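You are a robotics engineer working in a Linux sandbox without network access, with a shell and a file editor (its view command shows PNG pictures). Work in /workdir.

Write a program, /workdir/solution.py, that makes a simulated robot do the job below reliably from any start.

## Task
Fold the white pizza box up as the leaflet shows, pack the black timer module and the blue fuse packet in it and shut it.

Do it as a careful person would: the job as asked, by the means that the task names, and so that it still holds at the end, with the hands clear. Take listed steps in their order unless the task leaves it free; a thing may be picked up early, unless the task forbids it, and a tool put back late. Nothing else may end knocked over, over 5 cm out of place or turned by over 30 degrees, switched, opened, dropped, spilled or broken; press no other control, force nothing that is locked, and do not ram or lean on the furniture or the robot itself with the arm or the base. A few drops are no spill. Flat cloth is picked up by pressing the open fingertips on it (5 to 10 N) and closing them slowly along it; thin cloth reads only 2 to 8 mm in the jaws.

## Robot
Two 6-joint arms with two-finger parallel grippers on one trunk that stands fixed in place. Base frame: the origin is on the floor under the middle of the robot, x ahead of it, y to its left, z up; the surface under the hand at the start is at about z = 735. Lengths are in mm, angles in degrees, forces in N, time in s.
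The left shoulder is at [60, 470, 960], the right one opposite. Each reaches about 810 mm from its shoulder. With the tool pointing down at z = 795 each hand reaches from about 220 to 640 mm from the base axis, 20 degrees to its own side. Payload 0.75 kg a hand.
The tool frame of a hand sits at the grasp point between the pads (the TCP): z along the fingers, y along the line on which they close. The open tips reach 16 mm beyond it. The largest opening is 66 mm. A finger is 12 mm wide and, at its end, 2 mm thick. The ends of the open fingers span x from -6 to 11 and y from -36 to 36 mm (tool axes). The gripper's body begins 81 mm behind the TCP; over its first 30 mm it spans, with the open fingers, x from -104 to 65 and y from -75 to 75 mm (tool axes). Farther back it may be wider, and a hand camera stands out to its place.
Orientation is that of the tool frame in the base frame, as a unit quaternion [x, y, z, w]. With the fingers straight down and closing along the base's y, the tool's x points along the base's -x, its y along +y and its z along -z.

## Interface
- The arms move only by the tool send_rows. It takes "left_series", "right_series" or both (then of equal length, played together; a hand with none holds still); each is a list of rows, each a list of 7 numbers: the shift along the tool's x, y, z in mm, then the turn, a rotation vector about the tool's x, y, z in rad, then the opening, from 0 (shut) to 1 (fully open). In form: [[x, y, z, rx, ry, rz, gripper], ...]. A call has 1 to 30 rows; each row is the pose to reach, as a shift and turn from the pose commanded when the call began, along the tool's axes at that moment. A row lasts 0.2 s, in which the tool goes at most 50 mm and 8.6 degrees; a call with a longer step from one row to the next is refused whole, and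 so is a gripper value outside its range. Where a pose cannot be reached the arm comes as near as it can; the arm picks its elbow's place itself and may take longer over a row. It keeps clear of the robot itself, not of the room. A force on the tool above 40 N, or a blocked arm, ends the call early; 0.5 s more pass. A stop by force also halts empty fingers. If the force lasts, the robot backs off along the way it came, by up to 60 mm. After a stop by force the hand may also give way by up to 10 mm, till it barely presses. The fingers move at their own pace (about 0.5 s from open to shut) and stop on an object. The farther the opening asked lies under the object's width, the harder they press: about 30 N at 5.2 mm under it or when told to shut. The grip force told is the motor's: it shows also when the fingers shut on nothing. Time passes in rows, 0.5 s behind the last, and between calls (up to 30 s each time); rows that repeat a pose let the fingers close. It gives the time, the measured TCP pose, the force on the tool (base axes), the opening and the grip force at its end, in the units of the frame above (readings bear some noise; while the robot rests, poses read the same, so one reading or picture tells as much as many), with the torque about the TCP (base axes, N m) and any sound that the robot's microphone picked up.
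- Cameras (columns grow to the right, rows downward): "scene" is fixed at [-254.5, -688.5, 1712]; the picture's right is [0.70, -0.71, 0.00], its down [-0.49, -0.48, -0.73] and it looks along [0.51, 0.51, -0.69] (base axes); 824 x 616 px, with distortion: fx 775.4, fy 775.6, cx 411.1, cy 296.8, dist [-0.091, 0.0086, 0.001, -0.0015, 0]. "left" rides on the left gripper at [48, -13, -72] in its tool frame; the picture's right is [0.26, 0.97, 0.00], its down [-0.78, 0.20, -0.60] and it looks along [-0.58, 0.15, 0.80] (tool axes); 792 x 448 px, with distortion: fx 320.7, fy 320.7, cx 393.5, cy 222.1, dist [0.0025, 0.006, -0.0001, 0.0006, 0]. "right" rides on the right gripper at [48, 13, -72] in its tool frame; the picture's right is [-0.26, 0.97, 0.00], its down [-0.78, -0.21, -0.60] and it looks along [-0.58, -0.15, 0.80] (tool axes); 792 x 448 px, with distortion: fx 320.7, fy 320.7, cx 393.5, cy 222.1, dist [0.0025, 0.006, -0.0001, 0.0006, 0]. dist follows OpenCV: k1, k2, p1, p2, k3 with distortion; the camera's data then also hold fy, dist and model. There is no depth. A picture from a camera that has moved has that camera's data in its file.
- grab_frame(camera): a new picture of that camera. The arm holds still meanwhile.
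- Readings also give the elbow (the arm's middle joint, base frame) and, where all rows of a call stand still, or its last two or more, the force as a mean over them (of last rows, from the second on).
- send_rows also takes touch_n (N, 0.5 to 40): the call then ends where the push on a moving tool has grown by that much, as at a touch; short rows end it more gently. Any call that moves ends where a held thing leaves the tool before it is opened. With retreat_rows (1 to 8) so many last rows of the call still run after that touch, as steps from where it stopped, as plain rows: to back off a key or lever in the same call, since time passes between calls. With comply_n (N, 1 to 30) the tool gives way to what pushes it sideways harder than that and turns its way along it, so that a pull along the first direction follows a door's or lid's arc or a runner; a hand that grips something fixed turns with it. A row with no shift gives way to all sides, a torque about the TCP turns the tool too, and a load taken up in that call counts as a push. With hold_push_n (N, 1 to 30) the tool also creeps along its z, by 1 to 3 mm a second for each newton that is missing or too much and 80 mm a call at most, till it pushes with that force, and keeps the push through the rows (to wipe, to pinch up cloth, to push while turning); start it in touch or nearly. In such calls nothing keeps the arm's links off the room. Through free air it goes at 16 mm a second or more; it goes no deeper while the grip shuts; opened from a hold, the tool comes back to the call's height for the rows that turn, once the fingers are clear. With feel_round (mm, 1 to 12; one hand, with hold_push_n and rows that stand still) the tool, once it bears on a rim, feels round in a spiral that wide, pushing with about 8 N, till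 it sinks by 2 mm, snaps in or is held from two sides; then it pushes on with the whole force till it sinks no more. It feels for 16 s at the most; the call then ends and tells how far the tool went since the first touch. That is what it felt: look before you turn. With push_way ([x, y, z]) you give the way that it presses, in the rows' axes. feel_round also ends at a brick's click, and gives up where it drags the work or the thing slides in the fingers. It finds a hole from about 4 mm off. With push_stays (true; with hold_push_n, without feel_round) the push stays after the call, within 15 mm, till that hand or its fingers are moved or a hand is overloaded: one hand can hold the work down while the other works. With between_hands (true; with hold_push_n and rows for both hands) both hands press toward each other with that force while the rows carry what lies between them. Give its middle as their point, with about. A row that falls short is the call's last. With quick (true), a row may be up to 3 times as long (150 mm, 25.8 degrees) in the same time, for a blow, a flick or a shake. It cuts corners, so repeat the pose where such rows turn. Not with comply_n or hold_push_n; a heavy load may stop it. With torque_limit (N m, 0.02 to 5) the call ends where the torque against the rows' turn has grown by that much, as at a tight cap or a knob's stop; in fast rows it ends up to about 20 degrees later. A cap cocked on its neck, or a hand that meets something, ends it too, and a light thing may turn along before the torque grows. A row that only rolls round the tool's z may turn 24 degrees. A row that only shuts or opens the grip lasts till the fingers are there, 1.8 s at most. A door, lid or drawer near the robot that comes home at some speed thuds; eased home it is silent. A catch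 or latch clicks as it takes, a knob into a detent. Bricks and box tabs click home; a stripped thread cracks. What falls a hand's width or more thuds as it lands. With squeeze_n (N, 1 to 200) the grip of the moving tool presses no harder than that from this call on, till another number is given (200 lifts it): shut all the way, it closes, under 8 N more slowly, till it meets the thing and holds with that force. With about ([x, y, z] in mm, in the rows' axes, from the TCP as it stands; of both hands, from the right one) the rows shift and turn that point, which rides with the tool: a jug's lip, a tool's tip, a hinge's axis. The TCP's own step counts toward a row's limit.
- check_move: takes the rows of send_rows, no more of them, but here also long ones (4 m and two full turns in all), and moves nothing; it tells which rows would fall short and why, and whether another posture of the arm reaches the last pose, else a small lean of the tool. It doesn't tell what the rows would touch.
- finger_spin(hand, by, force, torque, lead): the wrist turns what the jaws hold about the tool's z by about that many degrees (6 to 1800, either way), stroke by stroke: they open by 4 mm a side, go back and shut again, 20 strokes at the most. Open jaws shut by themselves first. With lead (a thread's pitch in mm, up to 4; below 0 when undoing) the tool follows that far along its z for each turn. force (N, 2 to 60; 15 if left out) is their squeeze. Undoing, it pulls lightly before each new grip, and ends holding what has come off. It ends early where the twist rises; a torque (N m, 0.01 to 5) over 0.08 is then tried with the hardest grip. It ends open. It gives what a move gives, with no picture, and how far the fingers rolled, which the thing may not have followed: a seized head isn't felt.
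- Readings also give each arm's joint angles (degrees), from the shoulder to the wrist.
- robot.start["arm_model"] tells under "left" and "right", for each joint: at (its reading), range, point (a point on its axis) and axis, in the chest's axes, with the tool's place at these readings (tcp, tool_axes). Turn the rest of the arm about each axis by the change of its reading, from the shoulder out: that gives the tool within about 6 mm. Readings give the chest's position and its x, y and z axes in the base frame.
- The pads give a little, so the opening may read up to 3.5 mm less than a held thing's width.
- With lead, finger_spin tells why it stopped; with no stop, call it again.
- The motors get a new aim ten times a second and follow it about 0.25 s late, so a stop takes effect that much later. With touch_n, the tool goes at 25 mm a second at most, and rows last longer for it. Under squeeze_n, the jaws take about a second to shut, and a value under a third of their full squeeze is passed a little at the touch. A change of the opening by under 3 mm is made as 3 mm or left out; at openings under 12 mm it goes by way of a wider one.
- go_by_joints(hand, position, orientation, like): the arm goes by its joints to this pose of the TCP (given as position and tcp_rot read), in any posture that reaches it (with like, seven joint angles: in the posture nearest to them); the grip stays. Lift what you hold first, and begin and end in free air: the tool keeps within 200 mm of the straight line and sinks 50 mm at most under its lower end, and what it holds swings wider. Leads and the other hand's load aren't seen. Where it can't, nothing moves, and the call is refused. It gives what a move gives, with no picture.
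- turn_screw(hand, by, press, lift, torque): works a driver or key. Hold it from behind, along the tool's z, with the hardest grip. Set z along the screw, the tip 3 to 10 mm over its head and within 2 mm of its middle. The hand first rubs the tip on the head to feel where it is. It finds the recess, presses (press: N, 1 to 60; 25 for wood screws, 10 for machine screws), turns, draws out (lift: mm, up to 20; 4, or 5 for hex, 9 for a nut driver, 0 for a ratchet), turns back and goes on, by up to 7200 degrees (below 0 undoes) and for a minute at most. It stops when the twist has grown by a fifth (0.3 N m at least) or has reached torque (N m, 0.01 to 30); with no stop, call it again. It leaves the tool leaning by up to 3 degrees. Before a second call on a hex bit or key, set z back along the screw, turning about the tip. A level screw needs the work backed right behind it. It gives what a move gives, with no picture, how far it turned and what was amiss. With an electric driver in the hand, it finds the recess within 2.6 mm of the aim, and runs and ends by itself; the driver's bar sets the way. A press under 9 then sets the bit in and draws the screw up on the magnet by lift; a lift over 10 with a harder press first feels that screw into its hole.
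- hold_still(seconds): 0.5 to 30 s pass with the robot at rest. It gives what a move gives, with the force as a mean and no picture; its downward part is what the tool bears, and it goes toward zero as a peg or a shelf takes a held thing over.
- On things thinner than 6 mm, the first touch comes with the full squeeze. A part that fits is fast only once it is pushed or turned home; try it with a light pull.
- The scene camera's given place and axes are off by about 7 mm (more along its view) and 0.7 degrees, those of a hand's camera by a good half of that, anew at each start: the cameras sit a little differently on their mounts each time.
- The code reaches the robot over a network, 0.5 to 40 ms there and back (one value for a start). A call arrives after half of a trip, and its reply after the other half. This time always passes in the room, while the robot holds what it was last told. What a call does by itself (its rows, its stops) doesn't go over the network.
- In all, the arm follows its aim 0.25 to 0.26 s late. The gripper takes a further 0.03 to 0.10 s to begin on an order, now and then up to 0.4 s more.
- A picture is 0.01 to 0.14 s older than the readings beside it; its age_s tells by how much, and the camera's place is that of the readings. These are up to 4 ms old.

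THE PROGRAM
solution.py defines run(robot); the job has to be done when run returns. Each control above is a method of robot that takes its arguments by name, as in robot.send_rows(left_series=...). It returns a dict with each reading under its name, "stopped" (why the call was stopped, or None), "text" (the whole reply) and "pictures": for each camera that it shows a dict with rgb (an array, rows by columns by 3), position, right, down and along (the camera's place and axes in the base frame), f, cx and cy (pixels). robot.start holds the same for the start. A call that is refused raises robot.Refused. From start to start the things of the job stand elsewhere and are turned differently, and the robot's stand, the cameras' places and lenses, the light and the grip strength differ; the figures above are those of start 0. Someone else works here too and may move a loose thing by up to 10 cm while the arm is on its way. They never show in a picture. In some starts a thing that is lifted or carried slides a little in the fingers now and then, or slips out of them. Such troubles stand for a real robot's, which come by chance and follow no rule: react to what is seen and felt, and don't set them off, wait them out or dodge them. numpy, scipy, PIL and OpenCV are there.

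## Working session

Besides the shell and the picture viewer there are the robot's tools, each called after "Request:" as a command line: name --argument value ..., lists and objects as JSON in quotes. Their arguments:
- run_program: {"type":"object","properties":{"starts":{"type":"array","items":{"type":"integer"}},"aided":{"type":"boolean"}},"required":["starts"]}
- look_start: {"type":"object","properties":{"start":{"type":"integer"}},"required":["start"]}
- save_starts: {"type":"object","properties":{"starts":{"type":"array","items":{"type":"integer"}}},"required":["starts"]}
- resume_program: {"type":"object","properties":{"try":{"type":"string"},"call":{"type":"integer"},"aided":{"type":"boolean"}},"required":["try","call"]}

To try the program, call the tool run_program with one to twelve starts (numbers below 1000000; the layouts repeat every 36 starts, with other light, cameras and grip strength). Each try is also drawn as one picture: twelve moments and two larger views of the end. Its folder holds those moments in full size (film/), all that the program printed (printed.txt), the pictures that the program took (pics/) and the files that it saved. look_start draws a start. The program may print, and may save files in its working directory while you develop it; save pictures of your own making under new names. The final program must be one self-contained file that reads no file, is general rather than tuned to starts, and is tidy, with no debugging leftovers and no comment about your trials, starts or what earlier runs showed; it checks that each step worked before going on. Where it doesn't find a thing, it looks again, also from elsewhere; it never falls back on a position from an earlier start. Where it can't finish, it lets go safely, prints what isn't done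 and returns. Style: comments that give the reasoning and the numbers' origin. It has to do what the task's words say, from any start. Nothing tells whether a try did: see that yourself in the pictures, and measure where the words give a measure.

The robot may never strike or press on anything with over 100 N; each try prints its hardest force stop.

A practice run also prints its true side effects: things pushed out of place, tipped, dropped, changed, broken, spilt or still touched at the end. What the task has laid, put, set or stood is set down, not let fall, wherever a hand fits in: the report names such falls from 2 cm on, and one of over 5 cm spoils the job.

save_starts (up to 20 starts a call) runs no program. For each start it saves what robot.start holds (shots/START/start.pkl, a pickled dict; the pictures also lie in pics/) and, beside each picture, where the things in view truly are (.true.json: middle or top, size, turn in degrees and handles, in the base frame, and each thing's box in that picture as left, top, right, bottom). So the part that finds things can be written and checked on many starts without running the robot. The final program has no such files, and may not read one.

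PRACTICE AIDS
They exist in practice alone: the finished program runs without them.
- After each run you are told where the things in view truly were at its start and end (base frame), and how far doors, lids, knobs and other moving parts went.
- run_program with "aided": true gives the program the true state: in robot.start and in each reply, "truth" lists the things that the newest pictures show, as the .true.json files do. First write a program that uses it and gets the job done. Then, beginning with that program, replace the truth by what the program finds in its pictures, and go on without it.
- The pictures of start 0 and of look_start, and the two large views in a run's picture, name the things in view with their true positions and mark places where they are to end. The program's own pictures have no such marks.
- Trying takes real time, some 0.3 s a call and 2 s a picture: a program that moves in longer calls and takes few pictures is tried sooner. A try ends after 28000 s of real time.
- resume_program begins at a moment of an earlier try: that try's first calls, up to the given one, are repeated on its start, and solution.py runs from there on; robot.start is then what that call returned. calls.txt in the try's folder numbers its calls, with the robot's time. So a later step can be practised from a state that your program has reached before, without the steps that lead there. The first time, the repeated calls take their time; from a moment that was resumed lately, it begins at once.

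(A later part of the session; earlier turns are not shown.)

```bash
cd /workdir && cat src/a_math.py src/b_arm.py
```

```text
"""Fold the pizza box as the leaflet shows, pack the timer and the fuse packet, and shut it.

The hand cameras are first calibrated, together with the arms, on the flat blank. From then on the
program repeats one cycle: look, fit a hinged model of the box to the pictures, take the first step
of the leaflet that is still missing, slide the box to where both arms reach it, and do that step.
Lengths are in mm, angles in degrees, forces in N. The box's own axes are u (across), v (from the
front wall toward the lid) and h (up from the table).
"""
import re
from contextlib import suppress
from itertools import product

import cv2
import numpy as np
from scipy.ndimage import distance_transform_edt, map_coordinates, maximum_filter1d
from scipy.optimize import least_squares
from scipy.sparse import coo_matrix
from scipy.sparse.csgraph import dijkstra
from scipy.spatial.distance import cdist
from scipy.spatial.transform import Rotation

X, Y, Z = np.eye(3)
TABLE = 735.
norm = np.linalg.norm


class Trouble(Exception):
    """A move or a look did not go as planned."""


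def unit(v):
    return v / norm(v, axis=-1, keepdims=True)


def sind(a):
    return np.sin(np.radians(a))


def cosd(a):
    return np.cos(np.radians(a))


def atand(y, x):
    return np.degrees(np.arctan2(y, x))


def wrap(a):
    return (a + 180) % 360 - 180


def rmat(degrees):
    """Matrix of a rotation vector given in degrees."""
    return Rotation.from_rotvec(np.radians(degrees)).as_matrix()


def rvec(R):
    return np.degrees(Rotation.from_matrix(R).as_rotvec())


def Ry(a):
    return rmat(np.multiply.outer(a, Y))


def Rz(a):
    return rmat(np.multiply.outer(a, Z))


def frame(z, y):
    """Tool axes with the fingers along z that close as nearly along y as they can."""
    z = unit(z)
    y = unit(y - z * (y @ z))
    return np.column_stack([np.cross(y, z), y, z])


def leaning(way, tilt, y):
    """Tool axes with the fingers pointing down and, by `tilt`, along the level direction `way`."""
    return frame(way * sind(tilt) - Z * cosd(tilt), y)


def steps(start, end, size):
    """Evenly spaced values after `start` up to `end`, no more than `size` apart."""
    return np.linspace(start, end, int(abs(end - start) / size) + 2)[1:]


# ---------------------------------------------------------------- the arms
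# Link lengths and joint ranges are those of robot.start["arm_model"]; its third joint is fixed.
SHOULDER = {'left': np.array([60., 470, 960]), 'right': np.array([60., -470, 960])}
SIGN = {'left': -1, 'right': 1}
UPPER_ARM, FOREARM, HAND = np.array([59.5, 0, 300]), 300., 200.
LIMITS = np.array([[-170, -100, 6, -170, 0, -170], [170, 68, 174, 170, 120, 170]])
REACH = 588.    # shoulder to wrist; nearer to the full 605 the arm can no longer press
# The hand cameras' places and axes in the tool frame, as the pictures' own data give them.
MOUNT = {'left': (np.array([48.15, -12.8, -72.4]), rmat([-31.17, -24.01, 72.39])),
         'right': (np.array([48.2, 12.83, -73.5]), rmat([-25.67, -33.43, 100.87]))}
GIVE = np.array([.8, .25, .3, 1., .8, 3.])    # degrees that each joint yields per N m
OPEN = 66.
AMPLE = 25.    # more room than this is no better


def finger(side, width=OPEN):
    """Middle of the end of a finger's inner face, in the tool frame."""
    return np.array([3.25, side * width / 2, 15.9])


TIP = finger(0)


def low_corner(R):
    """Where the shut fingertips, 10 by 3 mm at their end, touch a level surface."""
    corners = TIP + np.array([[x, y, 0] for x in (-5, 5) for y in (-1.5, 1.5)])
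    height = corners @ R[2]
    return corners[height < height.min() + .2].mean(0)


def chain(hand, q):
    """Tool position and axes for six joint angles, and each joint's axis and a point on it."""
    s, shoulder = SIGN[hand], SHOULDER[hand]
    waist, lift, bend, roll, pitch, spin = rmat(np.array([s * Z, Y, Y, s * Z, Y, s * Z]) * q[:, None])
    elbow = shoulder + waist @ lift @ UPPER_ARM
    fore = waist @ lift @ bend
    wrist = elbow + FOREARM * fore[:, 2]
    R = fore @ roll @ pitch @ spin
    axes = np.array([s * Z, waist[:, 1], waist[:, 1], s * fore[:, 2], (fore @ roll)[:, 1], s * R[:, 2]])
    return wrist + HAND * R[:, 2], R, axes, np.array([shoulder, shoulder, elbow, wrist, wrist, wrist])


def solve(hand, p, R):
    """Elbow-up joint angles for any array of tool poses, and the reach that each needs."""
    d = p - HAND * R[..., 2] - SHOULDER[hand]
    reach, upper, kink = norm(d, axis=-1), norm(UPPER_ARM), atand(UPPER_ARM[0], UPPER_ARM[2])
    span = np.clip(reach, 50, upper + FOREARM - .5)
    waist = atand(d[..., 1], d[..., 0])
    lift = atand(np.hypot(d[..., 0], d[..., 1]), d[..., 2]) - kink
    lift -= np.degrees(np.arccos((upper ** 2 + span ** 2 - FOREARM ** 2) / (2 * upper * span)))
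    bend = 180 + kink - np.degrees(np.arccos((upper ** 2 + FOREARM ** 2 - span ** 2) / (2 * upper * FOREARM)))
    cw, sw, cp, sp = (f(a)[..., None] for a in (waist, lift + bend) for f in (cosd, sind))
    out = cw * R[..., 0, :] + sw * R[..., 1, :]
    mx, my, mz = cp * out - sp * R[..., 2, :], cw * R[..., 1, :] - sw * R[..., 0, :], sp * out + cp * R[..., 2, :]
    roll, spin = atand(my[..., 2], mx[..., 2]), atand(mz[..., 1], -mz[..., 0])
    pitch = np.degrees(np.arccos(np.clip(mz[..., 2], -1, 1)))
    s = SIGN[hand]
    return np.stack([s * waist, lift, bend, s * roll, pitch, s * spin], -1), reach


def joint_room(hand, p, R):
    """How far, in mm or degrees, each of an array of strokes stays inside reach and joint ranges,
    less a little for a wrist that has to turn far."""
    q, reach = solve(hand, p, R)
    q = np.unwrap(q, period=360, axis=-2)
    room = np.minimum(REACH - reach, np.minimum(q - LIMITS[0], LIMITS[1] - q).min(-1) - 8).min(-1)
    return np.minimum(room, AMPLE) - (np.abs(q[..., 3]) / 20 + np.abs(q[..., 5]) / 50).mean(-1)


# Balls (x, y, z, radius; tool frame) that cover the gripper's rail, motor, camera and wrist,
# and one finger, whose y counts from its inner face.
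BODY = np.array([(x, y, -93, 20) for x in (-17, 17) for y in (-58, -29, 0, 29, 58)] + [
    (-82, 0, -120, 30), (-45, 0, -130, 22), (50, 0, -77, 22), (0, 0, -130, 30), (0, 0, -168, 32), (0, 0, -200, 36)], float)
FINGER = np.array([(0, 12, -55, 24), (1, 6, -28, 16), (2, 3, -8, 11)], float)


def hand_balls(p, R, width):
    fingers = FINGER + [0, width / 2, 0, 0]
    balls = np.vstack([BODY, fingers, fingers * [1, -1, 1, 1]])
    balls[:, :3] = p + balls[:, :3] @ R.T
    return balls


def gaps(A, B):
    """Least distance between each of the sets of balls A and each of the sets B."""
    b = B.reshape(-1, 4)
    return np.array([((cdist(a[:, :3], b[:, :3]) - a[:, 3:]).min(0) - b[:, 3]).reshape(B.shape[:2]).min(1, initial=99) for a in A])


class Pose:
    """Put the tool's point `at` on `point`, with these axes and this opening, and push with `load`."""

    def __init__(self, point, R, at=TIP, width=0., load=np.zeros(3)):
        self.point, self.R, self.at, self.width, self.load = point, R, at, width, load
        self.p = point - R @ at

    def but(self, shift=0., **changes):
        given = dict(point=self.point + shift, R=self.R, at=self.at, width=self.width, load=self.load)
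        return Pose(**{**given, **changes})

    def slack(self, shift=0., **changes):
        return self.but(shift, load=np.zeros(3), **changes)

    def balls(self):
        return hand_balls(self.p, self.R, self.width)


class Arm:
    """One arm, commanded in true poses.

    The readings are off by fixed errors, held in `cal`: six joint offsets, the camera mount's shift
    and turn, and the shoulder's shift and tilt.
    """

    def __init__(self, bot, hand):
        self.bot, self.hand, self.cal = bot, hand, np.zeros(17)
        self.forget()

    def read(self, name):
        return np.array(self.bot.reply[f'{self.hand}_{name}'], float)

    @property
    def q(self):
        return np.delete(self.read('joint angles'), 2)

    @property
    def width(self):
        return float(self.read('grip_width'))

    def tool(self, q=None, cal=None):
        """True position and axes of the tool at these joint readings."""
        q, cal = self.q if q is None else q, self.cal if cal is None else cal
        p, R = chain(self.hand, q + cal[:6])[:2]
        tilt, shoulder = rmat([*cal[15:], 0]), SHOULDER[self.hand]
        return shoulder + cal[12:15] + tilt @ (p - shoulder), tilt @ R

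    def camera(self, q=None, cal=None):
        cal = self.cal if cal is None else cal
        (p, R), (place, axes) = self.tool(q, cal), MOUNT[self.hand]
        return p + R @ (place + cal[6:9]), R @ rmat(cal[9:12]) @ axes

    def balls(self, poses):
        """For each pose, balls that cover the hand and the front half of the forearm."""
        out = []
        for pose in poses:
            elbow, wrist = chain(self.hand, self.joints_for(pose))[3][2:4]
            out.append(np.vstack([pose.balls(), [[*(wrist + (elbow - wrist) * t), 36] for t in (.15, .3, .45)]]))
        return np.array(out)

    def point(self, at=TIP):
        p, R = self.tool()
        return p + R @ at

    def joints_for(self, pose, like=None):
        tilt, shoulder = rmat([*self.cal[15:], 0]), SHOULDER[self.hand]
        q = solve(self.hand, shoulder + tilt.T @ (pose.p - self.cal[12:15] - shoulder), tilt.T @ pose.R)[0] - self.cal[:6]
        if like is None:
            return q
        wrists = like + wrap(np.array([q, q * [1, 1, 1, 1, -1, 1] + [0, 0, 0, 180, -2 * self.cal[4], 180]]) - like)
        return wrists[np.abs(wrists - like).sum(1).argmin()]

    def aim(self, q, pose):
        """Joint aims that bring the soft arm to q under its weight and load, and each joint's friction lag.

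        The factors are degrees per metre of lever, fitted to the readings of moves through free air.
        """
        p, R, axes, points = chain(self.hand, q)

        def lever(x):
            return np.cross(axes, (x - points) / 1000)
        elbow, wrist, hand = (-lever(x)[:, 2] for x in (points[2], points[3], points[3] + R @ [-25, 0, 100]))
        sag = elbow * [0, 1.44, 0, 0, 0, 0] + wrist * [0, -.2, 1.05, 0, 0, 0] + hand * [0, 2, 1, 6.2, 3.3, 0]
        lag = np.array([.25, .18 + 1.15 * abs(hand[1]), .5, .16, .18, .33])
        return q - sag + GIVE * (lever(p + R @ pose.at) @ pose.load), lag

    def forget(self):
        """Take the arm's present pose as its goal."""
        self.goal = Pose(self.point(), self.tool()[1], TIP, self.width)
        self.last_aim = self.aim(self.q, self.goal)[0]
        self.heading, self.trim = np.zeros(6), np.zeros(6)
        self.sent = chain(self.hand, self.last_aim)[:2]

    def commands(self, poses):
        """The poses to command, in the frame of the readings; each joint is led by its friction lag."""
        out, q = [(*self.sent, self.goal.width)], self.q
        for pose in poses:
            q = self.joints_for(pose, q)
            aim, lag = self.aim(q, pose)
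            self.heading = np.clip(self.heading + (aim - self.last_aim) / .08, -1, 1)
            self.last_aim, self.goal = aim, pose
            out.append((*chain(self.hand, aim + lag * self.heading + self.trim)[:2], pose.width))
        return out

    def rows(self, commands):
        (p0, R0), self.sent = self.sent, commands[-1][:2]
        return [[*(R0.T @ (p - p0)).tolist(), *np.radians(rvec(R0.T @ R)).tolist(), float(np.clip(width / OPEN, 0, 1))]
                for p, R, width in commands]

    def settle(self):
        """Nudge the joints that friction has left short, till the point is within 1 mm of its goal."""
        for _ in range(3):
            if norm(self.point(self.goal.at) - self.goal.point) < 1:
                return
            error = self.joints_for(self.goal, self.q) - self.q
            off = np.abs(error) > .09
            self.trim += np.where(off & (np.sign(error) * self.heading > .9), np.clip(error, -.5, .5), 0)
            self.heading = np.where(off, np.sign(error), self.heading)
            Path(self).wait(1).play()


class Path(list):
    """Poses for one arm, one for each row of 0.2 s."""

    def __init__(self, arm):
        super().__init__()
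        self.arm = arm

    @property
    def end(self):
        return self[-1] if self else self.arm.goal

    def through(self, poses):
        self.extend(poses)
        return self

    def wait(self, rows):
        return self.through([self.end] * rows)

    def to(self, pose, rows=None):
        """Straight to a pose, by default at 25 mm and 5.5 degrees a row."""
        start = self.end
        a, turn = start.p + start.R @ pose.at, rvec(start.R.T @ pose.R)
        rows = rows or 1 + int(max(norm(pose.point - a) / 25, norm(turn) / 5.5))
        return self.through(Pose(a + (pose.point - a) * t, start.R @ rmat(turn * t), pose.at, pose.width,
                                 start.load + (pose.load - start.load) * t) for t in np.arange(1, rows + 1) / rows)

    def by(self, shift, rows=None, **changes):
        return self.to(self.end.slack(shift, **changes), rows)

    def relax(self):
        return self.by(0, 2)

    def over(self, pose, height):
        """Up to `height`, across by the joints, and down. The wrist turns at the end of the way that is
        nearer to the arm's own side, where it has room."""
        arm = self.arm
        arm.trim[:] = 0
        a, b = (x.slack(Z * max(0, TABLE + height - (x.p + x.R @ TIP)[2])) for x in (self.end, pose))
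        if a.p[2] > self.end.p[2] + 1:
            self.to(a)
        q0, q1 = arm.joints_for(a, arm.q), arm.joints_for(b)
        early = (a.p[1] - b.p[1]) * SIGN[arm.hand] < 0
        rows = 1 + int(max(norm(b.p - a.p) / 36, np.abs(q1 - q0)[3:].max() / 5.5))
        for t in np.arange(1, rows + 1) / rows:
            wrist = min(1, t / .75) if early else max(0, (t - .25) / .75)
            p, R = arm.tool(q0 + (q1 - q0) * np.repeat([t, wrist], 3))
            self.append(Pose(p + Z * max(0, a.p[2] + (b.p[2] - a.p[2]) * t - p[2]), R, np.zeros(3), pose.width))
        return self.to(pose.slack())

    def play(self, *others, **options):
        self.arm.bot.play([path for path in (self, *others) if path], **options)


class Bot:
    ROWS = 30    # the most that one call takes

    def __init__(self, robot):
        self.robot, self.reply, self.heard, self.laden = robot, dict(robot.start), '', False
        self.arms = self.left, self.right = Arm(self, 'left'), Arm(self, 'right')
        self.restate()

    def other(self, arm):
        return self.right if arm is self.left else self.left

    def call(self, control, **arguments):
        try:
            reply = getattr(self.robot, control)(**arguments)
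        except self.robot.Refused as refusal:
            raise Trouble(f'{control} was refused: {refusal}')
        self.reply.update(reply)
        self.heard += str(reply.get('heard', ''))
        return reply

    def hold(self, seconds):
        self.call('hold_still', seconds=seconds)

    def restate(self):
        """Rows count from the commanded pose, which is unknown at the start and after a stop, so set it anew.
        A stop meanwhile resets both arms again."""
        for _ in range(4):
            stopped = False
            for arm in self.arms:
                try:
                    stopped |= bool(self.call('go_by_joints', hand=arm.hand, position=arm.sent[0].tolist(),
                                              orientation=Rotation.from_matrix(arm.sent[1]).as_quat().tolist(),
                                              like=np.insert(arm.q, 2, 0).tolist()).get('stopped'))
                except Trouble:
                    arm.sent = arm.read('position'), Rotation.from_quat(arm.read('tcp_rot')).as_matrix()
            if not stopped:
                return

    def spacing(self, paths):
        """Distance between the arms for each pose of the left one and each of the right one."""
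        own = {path.arm: path for path in paths}
        return gaps(*(arm.balls([arm.goal, *own.get(arm, ())]) for arm in self.arms))

    def routes(self, goals, height):
        """Ways for arms to their goals, the quickest first, each with the room that it has to spare.
        One arm may wait for the other, or both may go round by their own sides."""
        for wide in (0, 60, 130):
            paths = [Path(arm) for arm in self.arms]
            for arm, path in zip(self.arms, paths):
                if arm in goals and wide:
                    side, lift = -SIGN[arm.hand] * wide * Y, max(0, TABLE + height - path.end.point[2])
                    path.by(Z * lift).by(side).over(goals[arm].slack(side + Z * max(0, TABLE + height - goals[arm].point[2])), height)
                if arm in goals:
                    path.over(goals[arm], height)
            spacing, rows = self.spacing(paths), np.arange(sum(map(len, paths)) + 1)
            for waits in ((0, 0), (7, 0), (0, 7), (len(paths[1]), 0), (0, len(paths[0]))):
                least = spacing[tuple(np.clip(rows - wait, 0, len(path)) for wait, path in zip(waits, paths))].min()
                yield (least - min(20, spacing[0, 0] - 1, spacing[-1, -1] - 1),
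                       [Path(path.arm).wait(wait).through(path).wait(1) for wait, path in zip(waits, paths) if path])

    def travel(self, goals, height):
        """Take arms to their goals in free air, 20 mm apart if they can: the robot's own check lets the hands touch."""
        options = []
        for spare, paths in self.routes(goals, height):
            options.append((spare, paths))
            if spare > 0:
                break
        self.play(max(options, key=lambda option: option[0])[1])
        if any(norm(arm.point(arm.goal.at) - arm.goal.point) > 10 for arm in goals):
            self.restate()

    def keep_apart(self, paths):
        """The hands themselves touch when the balls that cover them are 2 mm apart or less."""
        spacing = self.spacing(paths)
        return spacing[tuple(np.minimum(np.arange(max(spacing.shape)), n - 1) for n in spacing.shape)].min() >= min(3, spacing[0, 0] - 1)

    def play(self, paths, **options):
        """Play paths together, with rows split where they would exceed the robot's 50 mm or 8.6 degrees."""
        if not self.keep_apart(paths):
            raise Trouble('the arms would touch')
        length = max(map(len, paths), default=0)
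        coarse = {path.arm: path.arm.commands(path.wait(length - len(path))) for path in paths}
        fine = {arm: [] for arm in coarse}
        for i in range(length):
            moves = {arm: (c[i + 1][0] - c[i][0], rvec(c[i][1].T @ c[i + 1][1])) for arm, c in coarse.items()}
            parts = 1 + int(max(max(norm(shift) / 46, norm(turn) / 8) for shift, turn in moves.values()))
            for arm, (shift, turn) in moves.items():
                (p, R, _), width = coarse[arm][i], coarse[arm][i + 1][2]
                fine[arm] += [(p + shift * t, R @ rmat(turn * t), width) for t in np.arange(1, parts + 1) / parts]
        done, length = 0, max(map(len, fine.values()), default=0)
        while done < length:
            series = {f'{arm.hand}_series': arm.rows(commands[done:done + self.ROWS]) for arm, commands in fine.items()}
            reply = self.call('send_rows', **series, **options)
            faults = [text for key, text in reply.items() if 'out of reach' in key or key == 'stopped' and text]
            if not faults:
                done += self.ROWS
            elif len(faults) == 1 and 'left the tool' in faults[0] and not self.laden:
                # Card that slides off a finger stops the call too; whatever matters is checked by the caller.
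                done += min(int(re.search(r'row (\d+)', faults[0])[1]), length - done)
                for arm, commands in fine.items():
                    arm.sent = commands[done - 1][:2]
                self.restate()
            else:
                for arm in self.arms:
                    arm.forget()
                self.restate()
                raise Trouble(faults[0])
```

```bash
cd /workdir && cat src/c_box.py src/d_vision.py
```

```text
# ---------------------------------------------------------------- the box
def both_halves(points):
    return points + [(-u, v) for u, v in points[::-1]]


# The flat blank in (u, v), measured in close pictures. For each panel: the panel that it hangs on,
# the middle of that crease, the direction from the crease to the free edge, and the outline.
CARD = 3.
PANELS = {
    'base': (None, (0, 0), (0, 0), both_halves([(91.5, -61.5), (91.5, 61.5)])),
    'front': ('base', (0, -61.5), (0, -1), both_halves([(92.8, -104.5), (92.8, -61.5)])),
    'top': ('front', (0, -104.5), (0, -1), both_halves([(88.9, -111.3), (88.9, -104.5)])),
    'inner': ('top', (0, -111.3), (0, -1), both_halves(
        [(33, -152.3), (34, -155.3), (67, -155.3), (68, -152.3), (85.4, -152.3), (88.5, -111.3)])),
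    'back': ('base', (0, 61.5), (0, 1), both_halves([(91.45, 61.5), (91.45, 104.7)])),
    'lid': ('back', (0, 104.7), (0, 1), both_halves([(87.9, 104.7), (87.9, 217.7)])),
    'flap': ('lid', (0, 217.7), (0, 1), both_halves([(82.3, 217.7), (70.8, 252.2)]))}
PANELS.update({
    name + tag: (parent, (s * crease[0], crease[1]), (s * way[0], way[1]), [(s * u, v) for u, v in outline][::s])
    for s, tag in ((-1, '-'), (1, '+')) for name, parent, crease, way, outline in (
        ('side', 'base', (91.5, 0), (1, 0), [(91.5, -58.4), (134.3, -58.4), (134.3, 58.4), (91.5, 58.4)]),
        ('front ear', 'side' + tag, (113.3, -58.2), (0, -1),
         [(94.5, -114.1), (122.3, -114.1), (132.2, -94), (132.2, -58.2), (94.5, -58.2)]),
        ('back ear', 'side' + tag, (113.3, 58.2), (0, 1),
         [(94.5, 58.2), (132.3, 58.2), (132.3, 88.5), (122.5, 108.4), (94.5, 108.4)]),
        ('wing', 'lid', (86.9, 173), (1, 0),
         [(86.9, 110.3), (94, 111.5), (100.6, 116.2), (109.3, 126.3), (116.3, 137.9), (121.9, 149.5),
          (121.9, 197.3), (86.9, 211.2)]))})
SLOTS = [[(u, -52.8), (u + 36.6, -52.8), (u + 36.6, -57.45), (u, -57.45)] for u in (-68.5, 31.9)]
NAMES = list(PANELS)
PARENT = [NAMES.index(parent) if parent else -1 for parent, *_ in PANELS.values()]
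CREASE = np.array([[*panel[1], 0.] for panel in PANELS.values()])
AXIS = np.array([[way[1], -way[0], 0.] for _, _, way, _ in PANELS.values()])
WALL = 46.    # height of the rolled front wall
ROLLED = {'front': 89., 'top': 83., 'inner': 96.}    # its creases once the tabs are in the slots
SHUT = {'back': 87., 'lid': 94., 'flap': 86.}    # the lid's once the flap is tucked in behind it


def family(i):
    """A panel and all those that it hangs on."""
    return [i] + family(PARENT[i]) if i >= 0 else []


CARRIES = np.array([[j in family(i) for i in range(len(NAMES))] for j in range(len(NAMES))])


def covers(name, point, margin=0.):
    return cv2.pointPolygonTest(np.float32(PANELS[name][3]), (float(point[0]), float(point[1])), True) > -margin


def panel_points():
    """Points about 10 mm apart all over the card, and the panel of each."""
    found = []
    for i, name in enumerate(NAMES):
        low, high = np.min(PANELS[name][3], 0), np.max(PANELS[name][3], 0)
        grid = product(*(np.linspace(a, b, int((b - a) / 11) + 2) for a, b in zip(low, high)))
        found += [(u, v, 0, i) for u, v in grid if covers(name, (u, v), 2)]
    return np.array(found)[:, :3], np.array(found)[:, 3].astype(int)


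POINTS, POINT_PANEL = panel_points()


class Box:
    """Where the base lies (x, y, yaw) and how far each crease is folded."""

    def __init__(self, place=(0, 0, 0), angles=()):
        self.place = np.array(place, float)
        self.angle = {**dict.fromkeys(NAMES, 0.), **dict(angles)}
        self.R, self.origin = Rz(self.place[2]), np.array([*self.place[:2], 0])
        self.U, self.V = self.R.T[:2]

    def but(self, angles=(), place=None):
        return Box(self.place if place is None else place, {**self.angle, **dict(angles)})

    def total(self, *names):
        return sum(self.angle[name] for name in names)

    @property
    def rolled(self):
        """Let go without being latched, the front wall springs back to about 52 degrees."""
        return self.angle['front'] > 78 and self.total(*ROLLED) > 240

    @property
    def shut(self):
        """Let go without being tucked in, back wall and lid spring back to about 50 degrees each."""
        return self.rolled and self.angle['back'] > 72 and self.total('back', 'lid') > 160

    def locked(self):
        """The angles that the latched front wall and the tucked flap leave no choice in."""
        walls = {name + tag: 89.5 for name in ('side', 'front ear') for tag in '-+'}
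        return {**ROLLED, **walls, **{name: SHUT[name] for name in ('back', 'flap') if self.shut}} if self.rolled else {}

    def at(self, u, v, h=0.):
        return self.origin + self.R @ [u, v, TABLE + h]

    def local(self, point):
        return (point - self.at(0, 0)) @ self.R

    def placed(self, pose):
        """A pose worked out for a box at the origin, carried over to this one."""
        return pose.but(point=self.origin + self.R @ pose.point, R=self.R @ pose.R, load=self.R @ pose.load)

    def frames(self):
        """For every panel the turn and shift that take (u, v, 0) of the blank to its middle plane."""
        R, t = rmat(AXIS * np.array([self.angle[name] for name in NAMES])[:, None]), np.zeros((len(NAMES), 3))
        R[0], t[0] = self.R, self.at(0, 0, CARD / 2)
        for i, parent in list(enumerate(PARENT))[1:]:
            R[i] = R[parent] @ R[i]
            t[i] = t[parent] + (R[parent] - R[i]) @ CREASE[i]
        return R, t

    def on(self, name, u, v, side=0):
        """A point of a panel, on its inner face (side 1) or outer face (-1), and the panel's axes."""
        R, t = (part[NAMES.index(name)] for part in self.frames())
        return t + R @ [u, v, side * CARD / 2], R

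    def crease(self, name):
        """Middle of a crease, the way its panel points when unfolded, and the panel's depth."""
        parent, crease, way, outline = PANELS[name]
        point, R = self.on(parent, *crease)
        return point, R @ [*way, 0], ((np.array(outline) - crease) @ way).max()

    def points(self):
        R, t = self.frames()
        return t[POINT_PANEL] + np.einsum('nij,nj->ni', R[POINT_PANEL], POINTS)

    def rim(self):
        """The corners of all panels, and points 15 mm apart at most between them."""
        rings = (t + np.array(PANELS[name][3]) @ R[:, :2].T for name, R, t in zip(NAMES, *self.frames()))
        return np.vstack([np.linspace(a, b, int(norm(b - a) / 15) + 1, False)
                          for ring in rings for a, b in zip(ring, np.roll(ring, -1, 0))])

    def standing(self):
        """Small balls that cover whatever stands up from the table."""
        points = self.points()
        return np.insert(points[points[:, 2] > TABLE + 8], 3, 3., axis=1)


# ---------------------------------------------------------------- seeing the box
class View:
    """A picture, with the camera's position p and axes R (right, down, along)."""

    def __init__(self, picture, p=None, R=None):
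        self.picture, self.rgb = picture, np.float32(picture['rgb'])
        self.p = np.array(picture['position'], float) if p is None else p
        self.R = np.column_stack([picture[axis] for axis in ('right', 'down', 'along')]) if R is None else R
        grey = cv2.GaussianBlur(self.rgb.mean(2), (0, 0), .6)
        self.white = max(np.percentile(grey, 98), 150)
        # Logarithms, so that an edge counts the same in shadow. Brown cut edges are darkest in blue.
        self.bright, self.blue = np.log(grey + 8), np.log(cv2.GaussianBlur(self.rgb[..., 2], (0, 0), .6) + 8)
        # The robot is black and, unlike a cut edge or a slot, broad.
        robot = cv2.morphologyEx(np.uint8(grey < .3 * self.white), cv2.MORPH_OPEN, np.ones((9, 9), np.uint8))
        self.clear = 1 - cv2.dilate(robot, np.ones((11, 11), np.uint8))

    def move(self, change):
        self.p, self.R = self.p + change[:3], rmat(change[3:]) @ self.R

    def project(self, points):
        x, y, depth = np.moveaxis((points - self.p) @ self.R, -1, 0)
        x, y = (np.clip(c / np.maximum(depth, 1), -1.6, 1.6) for c in (x, y))
        (k1, k2, p1, p2, k3), r2, lens = self.picture['dist'], x * x + y * y, self.picture
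        radial = 1 + r2 * (k1 + r2 * (k2 + r2 * k3))
        return np.stack([lens['f'] * (x * radial + 2 * p1 * x * y + p2 * (r2 + 2 * x * x)) + lens['cx'],
                         lens['fy'] * (y * radial + 2 * p2 * x * y + p1 * (r2 + 2 * y * y)) + lens['cy']], -1)

    def sees(self, pixels):
        return sample(self.clear, pixels, 0, 'constant') > 0


def sample(image, pixels, order=1, mode='nearest'):
    return map_coordinates(image, [pixels[..., 1], pixels[..., 0]], order=order, mode=mode)


def outline_points():
    """Points 6 mm apart along all outlines: panel, (u, v, 0), outward direction, and the panel whose
    crease runs there (-1 on a cut edge)."""
    found = []
    for i, ring in [*enumerate(panel[3] for panel in PANELS.values()), *((0, slot) for slot in SLOTS)]:
        joined = [j for j in range(len(NAMES)) if i == PARENT[j] or j == PARENT[i]] if ring not in SLOTS else []
        for a, b in zip(np.array(ring), np.roll(ring, -1, 0)):
            out, count = unit(np.array([b[1] - a[1], a[0] - b[0]])), int(norm(b - a) / 6)
            for point in (a + (b - a) * (k + .5) / count for k in range(count)):
                crease = max((max(i, j) for j in joined if covers(NAMES[j], point + out)), default=-1)
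                found.append((i, *point, 0, *out, 0, crease))
    found = np.array(found)
    return found[:, 0].astype(int), found[:, 1:4], found[:, 4:7], found[:, 7].astype(int)


EDGE_PANEL, EDGE_POINT, EDGE_OUT, EDGE_CREASE = outline_points()
CORNER = np.array([-140, -160])    # (u, v) of the first cell of the 1 mm masks of the panels
MASKS = np.array([cv2.fillPoly(np.zeros((420, 281), np.uint8), [np.int32(np.round(panel[3] - CORNER))], 1)
                  for panel in PANELS.values()], bool)


def card_on_ray(eye, points, R, t):
    """For every panel and point: how far behind the point the line of sight meets that panel (nan: nowhere)."""
    eyes, rays = np.einsum('pi,pij->pj', eye - t, R), unit(points - eye) @ R
    far = -eyes[:, 2:] / np.where(np.abs(rays[..., 2]) < 1e-6, 1e-6, rays[..., 2])
    cell = np.clip(eyes[:, None, :2] + far[..., None] * rays[..., :2] - CORNER + .5, 0, [280, 419]).astype(int)
    met = MASKS[np.arange(len(R))[:, None], cell[..., 1], cell[..., 0]]
    return np.where(met, far - norm(points - eye, axis=1), np.nan)


class Edges:
    """The edges that a view should show of a box, and how the picture answers across each of them.

    A face that looks up is lit, so its border is a step from bright to darker. Of a steep panel the
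    cut edge itself is seen, as a dark line.
    """

    def __init__(self, view, box, reach, panels=None):
        pick = np.arange(len(EDGE_PANEL)) if panels is None else np.flatnonzero(panels[EDGE_PANEL])
        (R, t), panel, crease = box.frames(), EDGE_PANEL[pick], EDGE_CREASE[pick]
        middle = t[panel] + np.einsum('nij,nj->ni', R[panel], EDGE_POINT[pick])
        out, inner, eye = np.einsum('nij,nj->ni', R[panel], EDGE_OUT[pick]), R[panel, :, 2], unit(view.p - middle)
        facing, cut = (eye * inner).sum(1), (eye * out).sum(1)
        face = inner * np.sign(facing)[:, None]
        step = (face[:, 2] > .45) & (np.abs(facing) > .3)
        # Creases are rounded, so their outer edge lies short of the corner.
        points = middle + CARD / 2 * np.where(crease[:, None] >= 0, .7 * (face + out), face * step[:, None])
        ridge = (facing < -.55) & (face[:, 2] > .8) & (np.array([box.angle[name] for name in NAMES])[crease] > 60)
        other = np.arange(len(NAMES))[:, None] != panel
        ahead, beyond = (np.where(other, card_on_ray(view.p, points + out * d, R, t), np.nan) for d in (-1, 3.5))
        pixel, scale = view.project(points), view.picture['f'] / norm(view.p - points, axis=1)
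        along = view.project(points + np.cross(inner, out)) - pixel
        good = view.sees(pixel) & (norm(along, axis=1) > .4 * scale) & ~(ahead < -3).any(0) & ~(beyond < -5).any(0)
        good &= np.where(crease >= 0, ridge, np.where(step, np.isnan(beyond).all(0) | (cut > .6), cut > .4))
        self.view, self.panel, self.points = view, panel[good], points[good]
        self.pixel, along, step = pixel[good], along[good], step[good]
        across = unit(along[:, ::-1] * [1, -1])
        across *= np.sign(((view.project(self.points + out[good]) - self.pixel) * across).sum(1))[:, None]
        # Pixels that an edge moves across itself for each mm that its point moves along x, y and z.
        self.gain = np.column_stack([((view.project(self.points + d) - self.pixel) * across).sum(1) for d in (X, Y, Z)])
        self.across, self.offsets = across, np.arange(-reach, reach + .1, .5)
        line = self.pixel[:, None] + across[:, None] * self.offsets[:, None]
        half = np.where(step, 1.1, cut[good] * scale[good] * CARD / 2 + 1.3)[:, None, None] * across[:, None]

        def profile(image, rows, side):
            """Averaged over 6 mm of edge, about the pitch of the flutes that show in a cut."""
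            return sum(sample(image, (line + side * half + along[:, None] * d)[rows]) for d in (-2.2, 0, 2.2)) / 3
        contrast = np.zeros(line.shape[:2])
        contrast[step] = profile(view.bright, step, -1) - profile(view.bright, step, 1)
        before, centre, after = (profile(view.blue, ~step, side) for side in (-1, 0, 1))
        contrast[~step] = .7 * np.minimum(before, after) + .15 * (before + after) - centre
        self.answer = np.maximum(contrast, 0) / (np.abs(contrast) + .2) * view.sees(line)

    def peaks(self):
        """Strength and exact offset of the local maxima of the answers."""
        a, b, c = self.answer[:, :-2], self.answer[:, 1:-1], self.answer[:, 2:]
        strength = np.where((b > a) & (b >= c), np.maximum(b - .2, 0), 0)
        return strength, self.offsets[1:-1] + np.clip(.25 * (c - a) / np.maximum(2 * b - a - c, 1e-6), -.25, .25)

    def confirmed(self):
        """Which edges the picture shows within about a pixel of where they should be."""
        strength, offset = self.peaks()
        return ((strength > .12) & (np.abs(offset) < 1.3)).any(1)

    def by_box(self, box):
        """Pixels that each edge moves per mm or degree of x, y, yaw and each crease."""
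        R, t = box.frames()
        axes, hinges = np.einsum('pij,pj->pi', R, AXIS), t + np.einsum('pij,pj->pi', R, CREASE)
        axes[0] = Z
        swing = np.radians(np.cross(axes[:, None], self.points - hinges[:, None]))
        return np.column_stack([self.gain[:, :2], ((swing * self.gain).sum(2) * CARRIES[:, self.panel]).T])

    def by_camera(self):
        return -np.column_stack([self.gain, np.radians(np.cross(self.points - self.view.p, self.gain))])


def fit_edges(edges, slopes, prior, spread, widths):
    """The change of parameters that lays the edges on nearby peaks, looked for in narrowing windows,
    and its information matrix. `prior` and `spread` are what is expected of that change."""
    strength, offset = (np.vstack(part) for part in zip(*(e.peaks() for e in edges)))
    change, pull = np.zeros(len(prior)), np.diag(1 / np.square(spread))
    for width in np.repeat(widths, 3):
        weight = strength * np.exp(-.5 * ((offset - (slopes @ change)[:, None]) / width) ** 2)
        total = weight.sum(1) + 1e-9
        trust = slopes.T * total / (total + .1) / max(width, 1) ** 2
        information = trust @ slopes + pull
        change = np.linalg.solve(information, trust @ ((weight * offset).sum(1) / total) + pull @ prior)
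    return change, information


def search_place(views, box, shift, turn, blur, panels=None):
    """The best place for the box on a grid of shifts and turns, forgiving `blur` pixels."""
    edges = [Edges(view, box, 1.2 * shift + 3 * turn, panels) for view in views]
    answer = maximum_filter1d(np.vstack([e.answer for e in edges]), int(4 * blur) + 1, axis=1)
    slopes = np.vstack([e.by_box(box)[:, :3] for e in edges])
    shifts = np.arange(-(shift // (1.5 * blur)), shift // (1.5 * blur) + 1) * 1.5 * blur
    grid = np.array(list(product(shifts, shifts, np.linspace(-turn, turn, 2 * int(turn / blur * 1.5) + 1))))
    scores = np.zeros(len(grid))
    for slope, row in zip(slopes, answer):
        scores += np.interp(grid @ slope, edges[0].offsets, row, 0, 0)
    return box.but(place=box.place + grid[scores.argmax()])


def merit(views, box, panels=None, reach=1.):
    """Edges that are within `reach` pixels of where the box has them count for it, missing ones against it."""
    return sum(np.clip(Edges(view, box, reach, panels).answer.max(1) * 5 - 1.2, -1, 1).sum() for view in views)


def search_angles(views, box, name, choices, price=.03, reach=1.):
    """The box with each of several sets of angles, those first that the pictures show best.
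    Each degree of change has its price in merit."""
    def score(angles):
        change = sum(abs(angle - box.angle[crease]) for crease, angle in angles.items())
        return merit(views, box.but(angles), CARRIES[NAMES.index(name)], reach) - price * change
    return [box.but(angles) for angles in sorted(choices, key=score, reverse=True)]


def search_crease(views, box, name, price):
    angles = np.arange(-10, 93, 2) if name in ('front', 'back', 'lid') else np.arange(-12, 125, 3)
    return search_angles(views, box, name, [{name: a} for a in angles], price)[0]


def refine(views, box, spread, widths, place_spread=(20, 20, 10), sway=np.zeros((0, 6))):
    """Fit place and creases together. `spread` tells how far each crease may be from where it is,
    and the rows of `sway` how far the cameras may be shifted and turned."""
    box, spread = box.but(box.locked()), {**spread, **dict.fromkeys(box.locked(), .01)}
    expected = np.array([*box.place, *(box.angle[name] for name in NAMES[1:]), *[0] * len(sway)])
    state, spread = expected.copy(), [*place_spread, *(spread.get(name, 1.5) for name in NAMES[1:]), *[1] * len(sway)]
    for window in (widths, (1, .7)):
        edges = [Edges(view, box, 2 * widths[0] + 2) for view in views]
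        slopes = np.vstack([np.hstack([e.by_box(box), e.by_camera() @ sway.T]) for e in edges])
        change = fit_edges(edges, slopes, expected - state, spread, window)[0]
        state += change
        box = Box(state[:3], zip(NAMES[1:], state[3:]))
        for view in views:
            view.move(change[len(NAMES) + 2:] @ sway)
    return box


def refine_close(view, box, loose, fingertip):
    """The same for a close view. In a cramped posture the hand may be tipped by a degree about its fingertips."""
    tips = [[*np.radians(np.cross(axis, view.p - fingertip)), *axis] for axis in (.6 * X, .6 * Y)]
    return refine([view], box, dict.fromkeys(loose, 4), (9, 6, 4, 2.5), (2, 2, 1), np.array([[*Z, 0, 0, 0], *tips]))


def agreement(views, box):
    """For each panel, how many of its edge points the views confirm and how many they should."""
    edges = [Edges(view, box, 2) for view in views]
    panel, confirmed = np.concatenate([e.panel for e in edges]), np.concatenate([e.confirmed() for e in edges])
    return np.bincount(panel, confirmed, len(NAMES)), np.bincount(panel, minlength=len(NAMES))


def locate_camera(view, box, doubt):
    """Move a view's camera, which may be off by `doubt` mm at the box, till the box fits the picture.
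    Returns the information matrix of its shift and turn."""
    found = search_place([view], box, doubt, doubt / 9, 1 + doubt / 20)
    view.p, view.R = box.origin + box.R @ found.R.T @ (view.p - found.origin), box.R @ found.R.T @ view.R
    for widths in ((3 + doubt / 12, 4, 3), (3, 2, 1.4), (1, .7)):
        edges = Edges(view, box, 2 * widths[0] + 2)
        change, information = fit_edges([edges], edges.by_camera(), np.zeros(6), [30] * 3 + [5] * 3, widths)
        view.move(change)
    return information


def fit_front(views, box):
    """The front wall's three creases have to be looked for together: latched, or sprung back part way."""
    curls = ((0, 0), (30, 8), (54, 8), (54, 32), (54, 48), (42, 62))
    loose = [dict(zip(ROLLED, (front, *curl))) for curl in curls for front in range(0, 70, 2)]
    boxes = [box.but(ROLLED), *search_angles(views, box, 'front', loose, reach=1.5)[:4]]
    return max((refine(views, b, dict.fromkeys(ROLLED, 10), (3, 2)) for b in boxes), key=lambda b: merit(views, b))


def fit_lid(views, box):
    """Likewise the back wall and the lid, which show few edges of their own once the wings stand up."""
    loose = [{'back': back, 'lid': lid} for back in range(4, 53, 8) for lid in np.arange(-4, 70, 2.5)]
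    boxes = [refine(views, b, {'back': 5, 'lid': 5}, (4, 3, 2)) for b in search_angles(views, box, 'back', loose, reach=2.5)[:5]]
    boxes = [box.but(SHUT), *(search_crease(views, b, 'flap', .1) for b in boxes)]
    return max((refine(views, b, dict.fromkeys(SHUT, 3), (3, 2)) for b in boxes), key=lambda b: merit(views, b))


def fit_creases(views, box, names):
    """Look for these creases over their whole range, and for any other whose panel is not where it was."""
    for price in (.03, .4):
        if 'top' in names or 'front' in names and box.rolled:
            box, names = fit_front(views, box), set(names) - set(ROLLED)
        if 'back' in names and box.total('wing-', 'wing+') > 140:
            box, names = fit_lid(views, box), set(names) - set(SHUT)
        for name in sorted(set(names) - set(box.locked()), key=NAMES.index):
            box = search_crease(views, box, name, price)
        box = refine(views, box, {**dict.fromkeys(NAMES, 2.5), **dict.fromkeys(names, 6)}, (2.5, 1.6))
        confirmed, expected = agreement(views, box)
        names = {NAMES[j] for i in np.flatnonzero((expected >= 6) & (confirmed < .5 * expected)) for j in family(i)[:-1]}
        if not names:
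            break
    return box


def track(views, box, result):
    """The box that the views show, given the last one and the angles that some creases should have now.

    The search spreads out from the last place, since the box may have slipped or been moved.
    """
    shifts = np.array(list(product(range(-110, 111, 55), range(-110, 111, 55), (0, -22, 22))))
    shifts, found = shifts[np.argsort(norm(shifts * [1, 1, 2], axis=1))], []

    def share(candidate):
        confirmed, expected = (n.sum() for n in agreement(views, candidate))
        return confirmed / max(expected, 50)
    for group in (shifts[:1], shifts[1:19], shifts[19:]):
        guesses = [refine(views, search_place(views, box.but(angles, box.place + shift), 36, 13, 2.5), dict.fromkeys(result, 8), (4, 3, 2))
                   for shift in group for angles in ([result, {}] if result else [{}])]
        for guess in sorted(guesses, key=share, reverse=True)[:2]:
            found.append(fit_creases(views, guess, result))
        if max(map(share, found)) > .75:
            break
    best = max(found, key=lambda candidate: merit(views, candidate))
    return best.but(place=(*best.place[:2], wrap(best.place[2]))) if share(best) > .6 else None
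```

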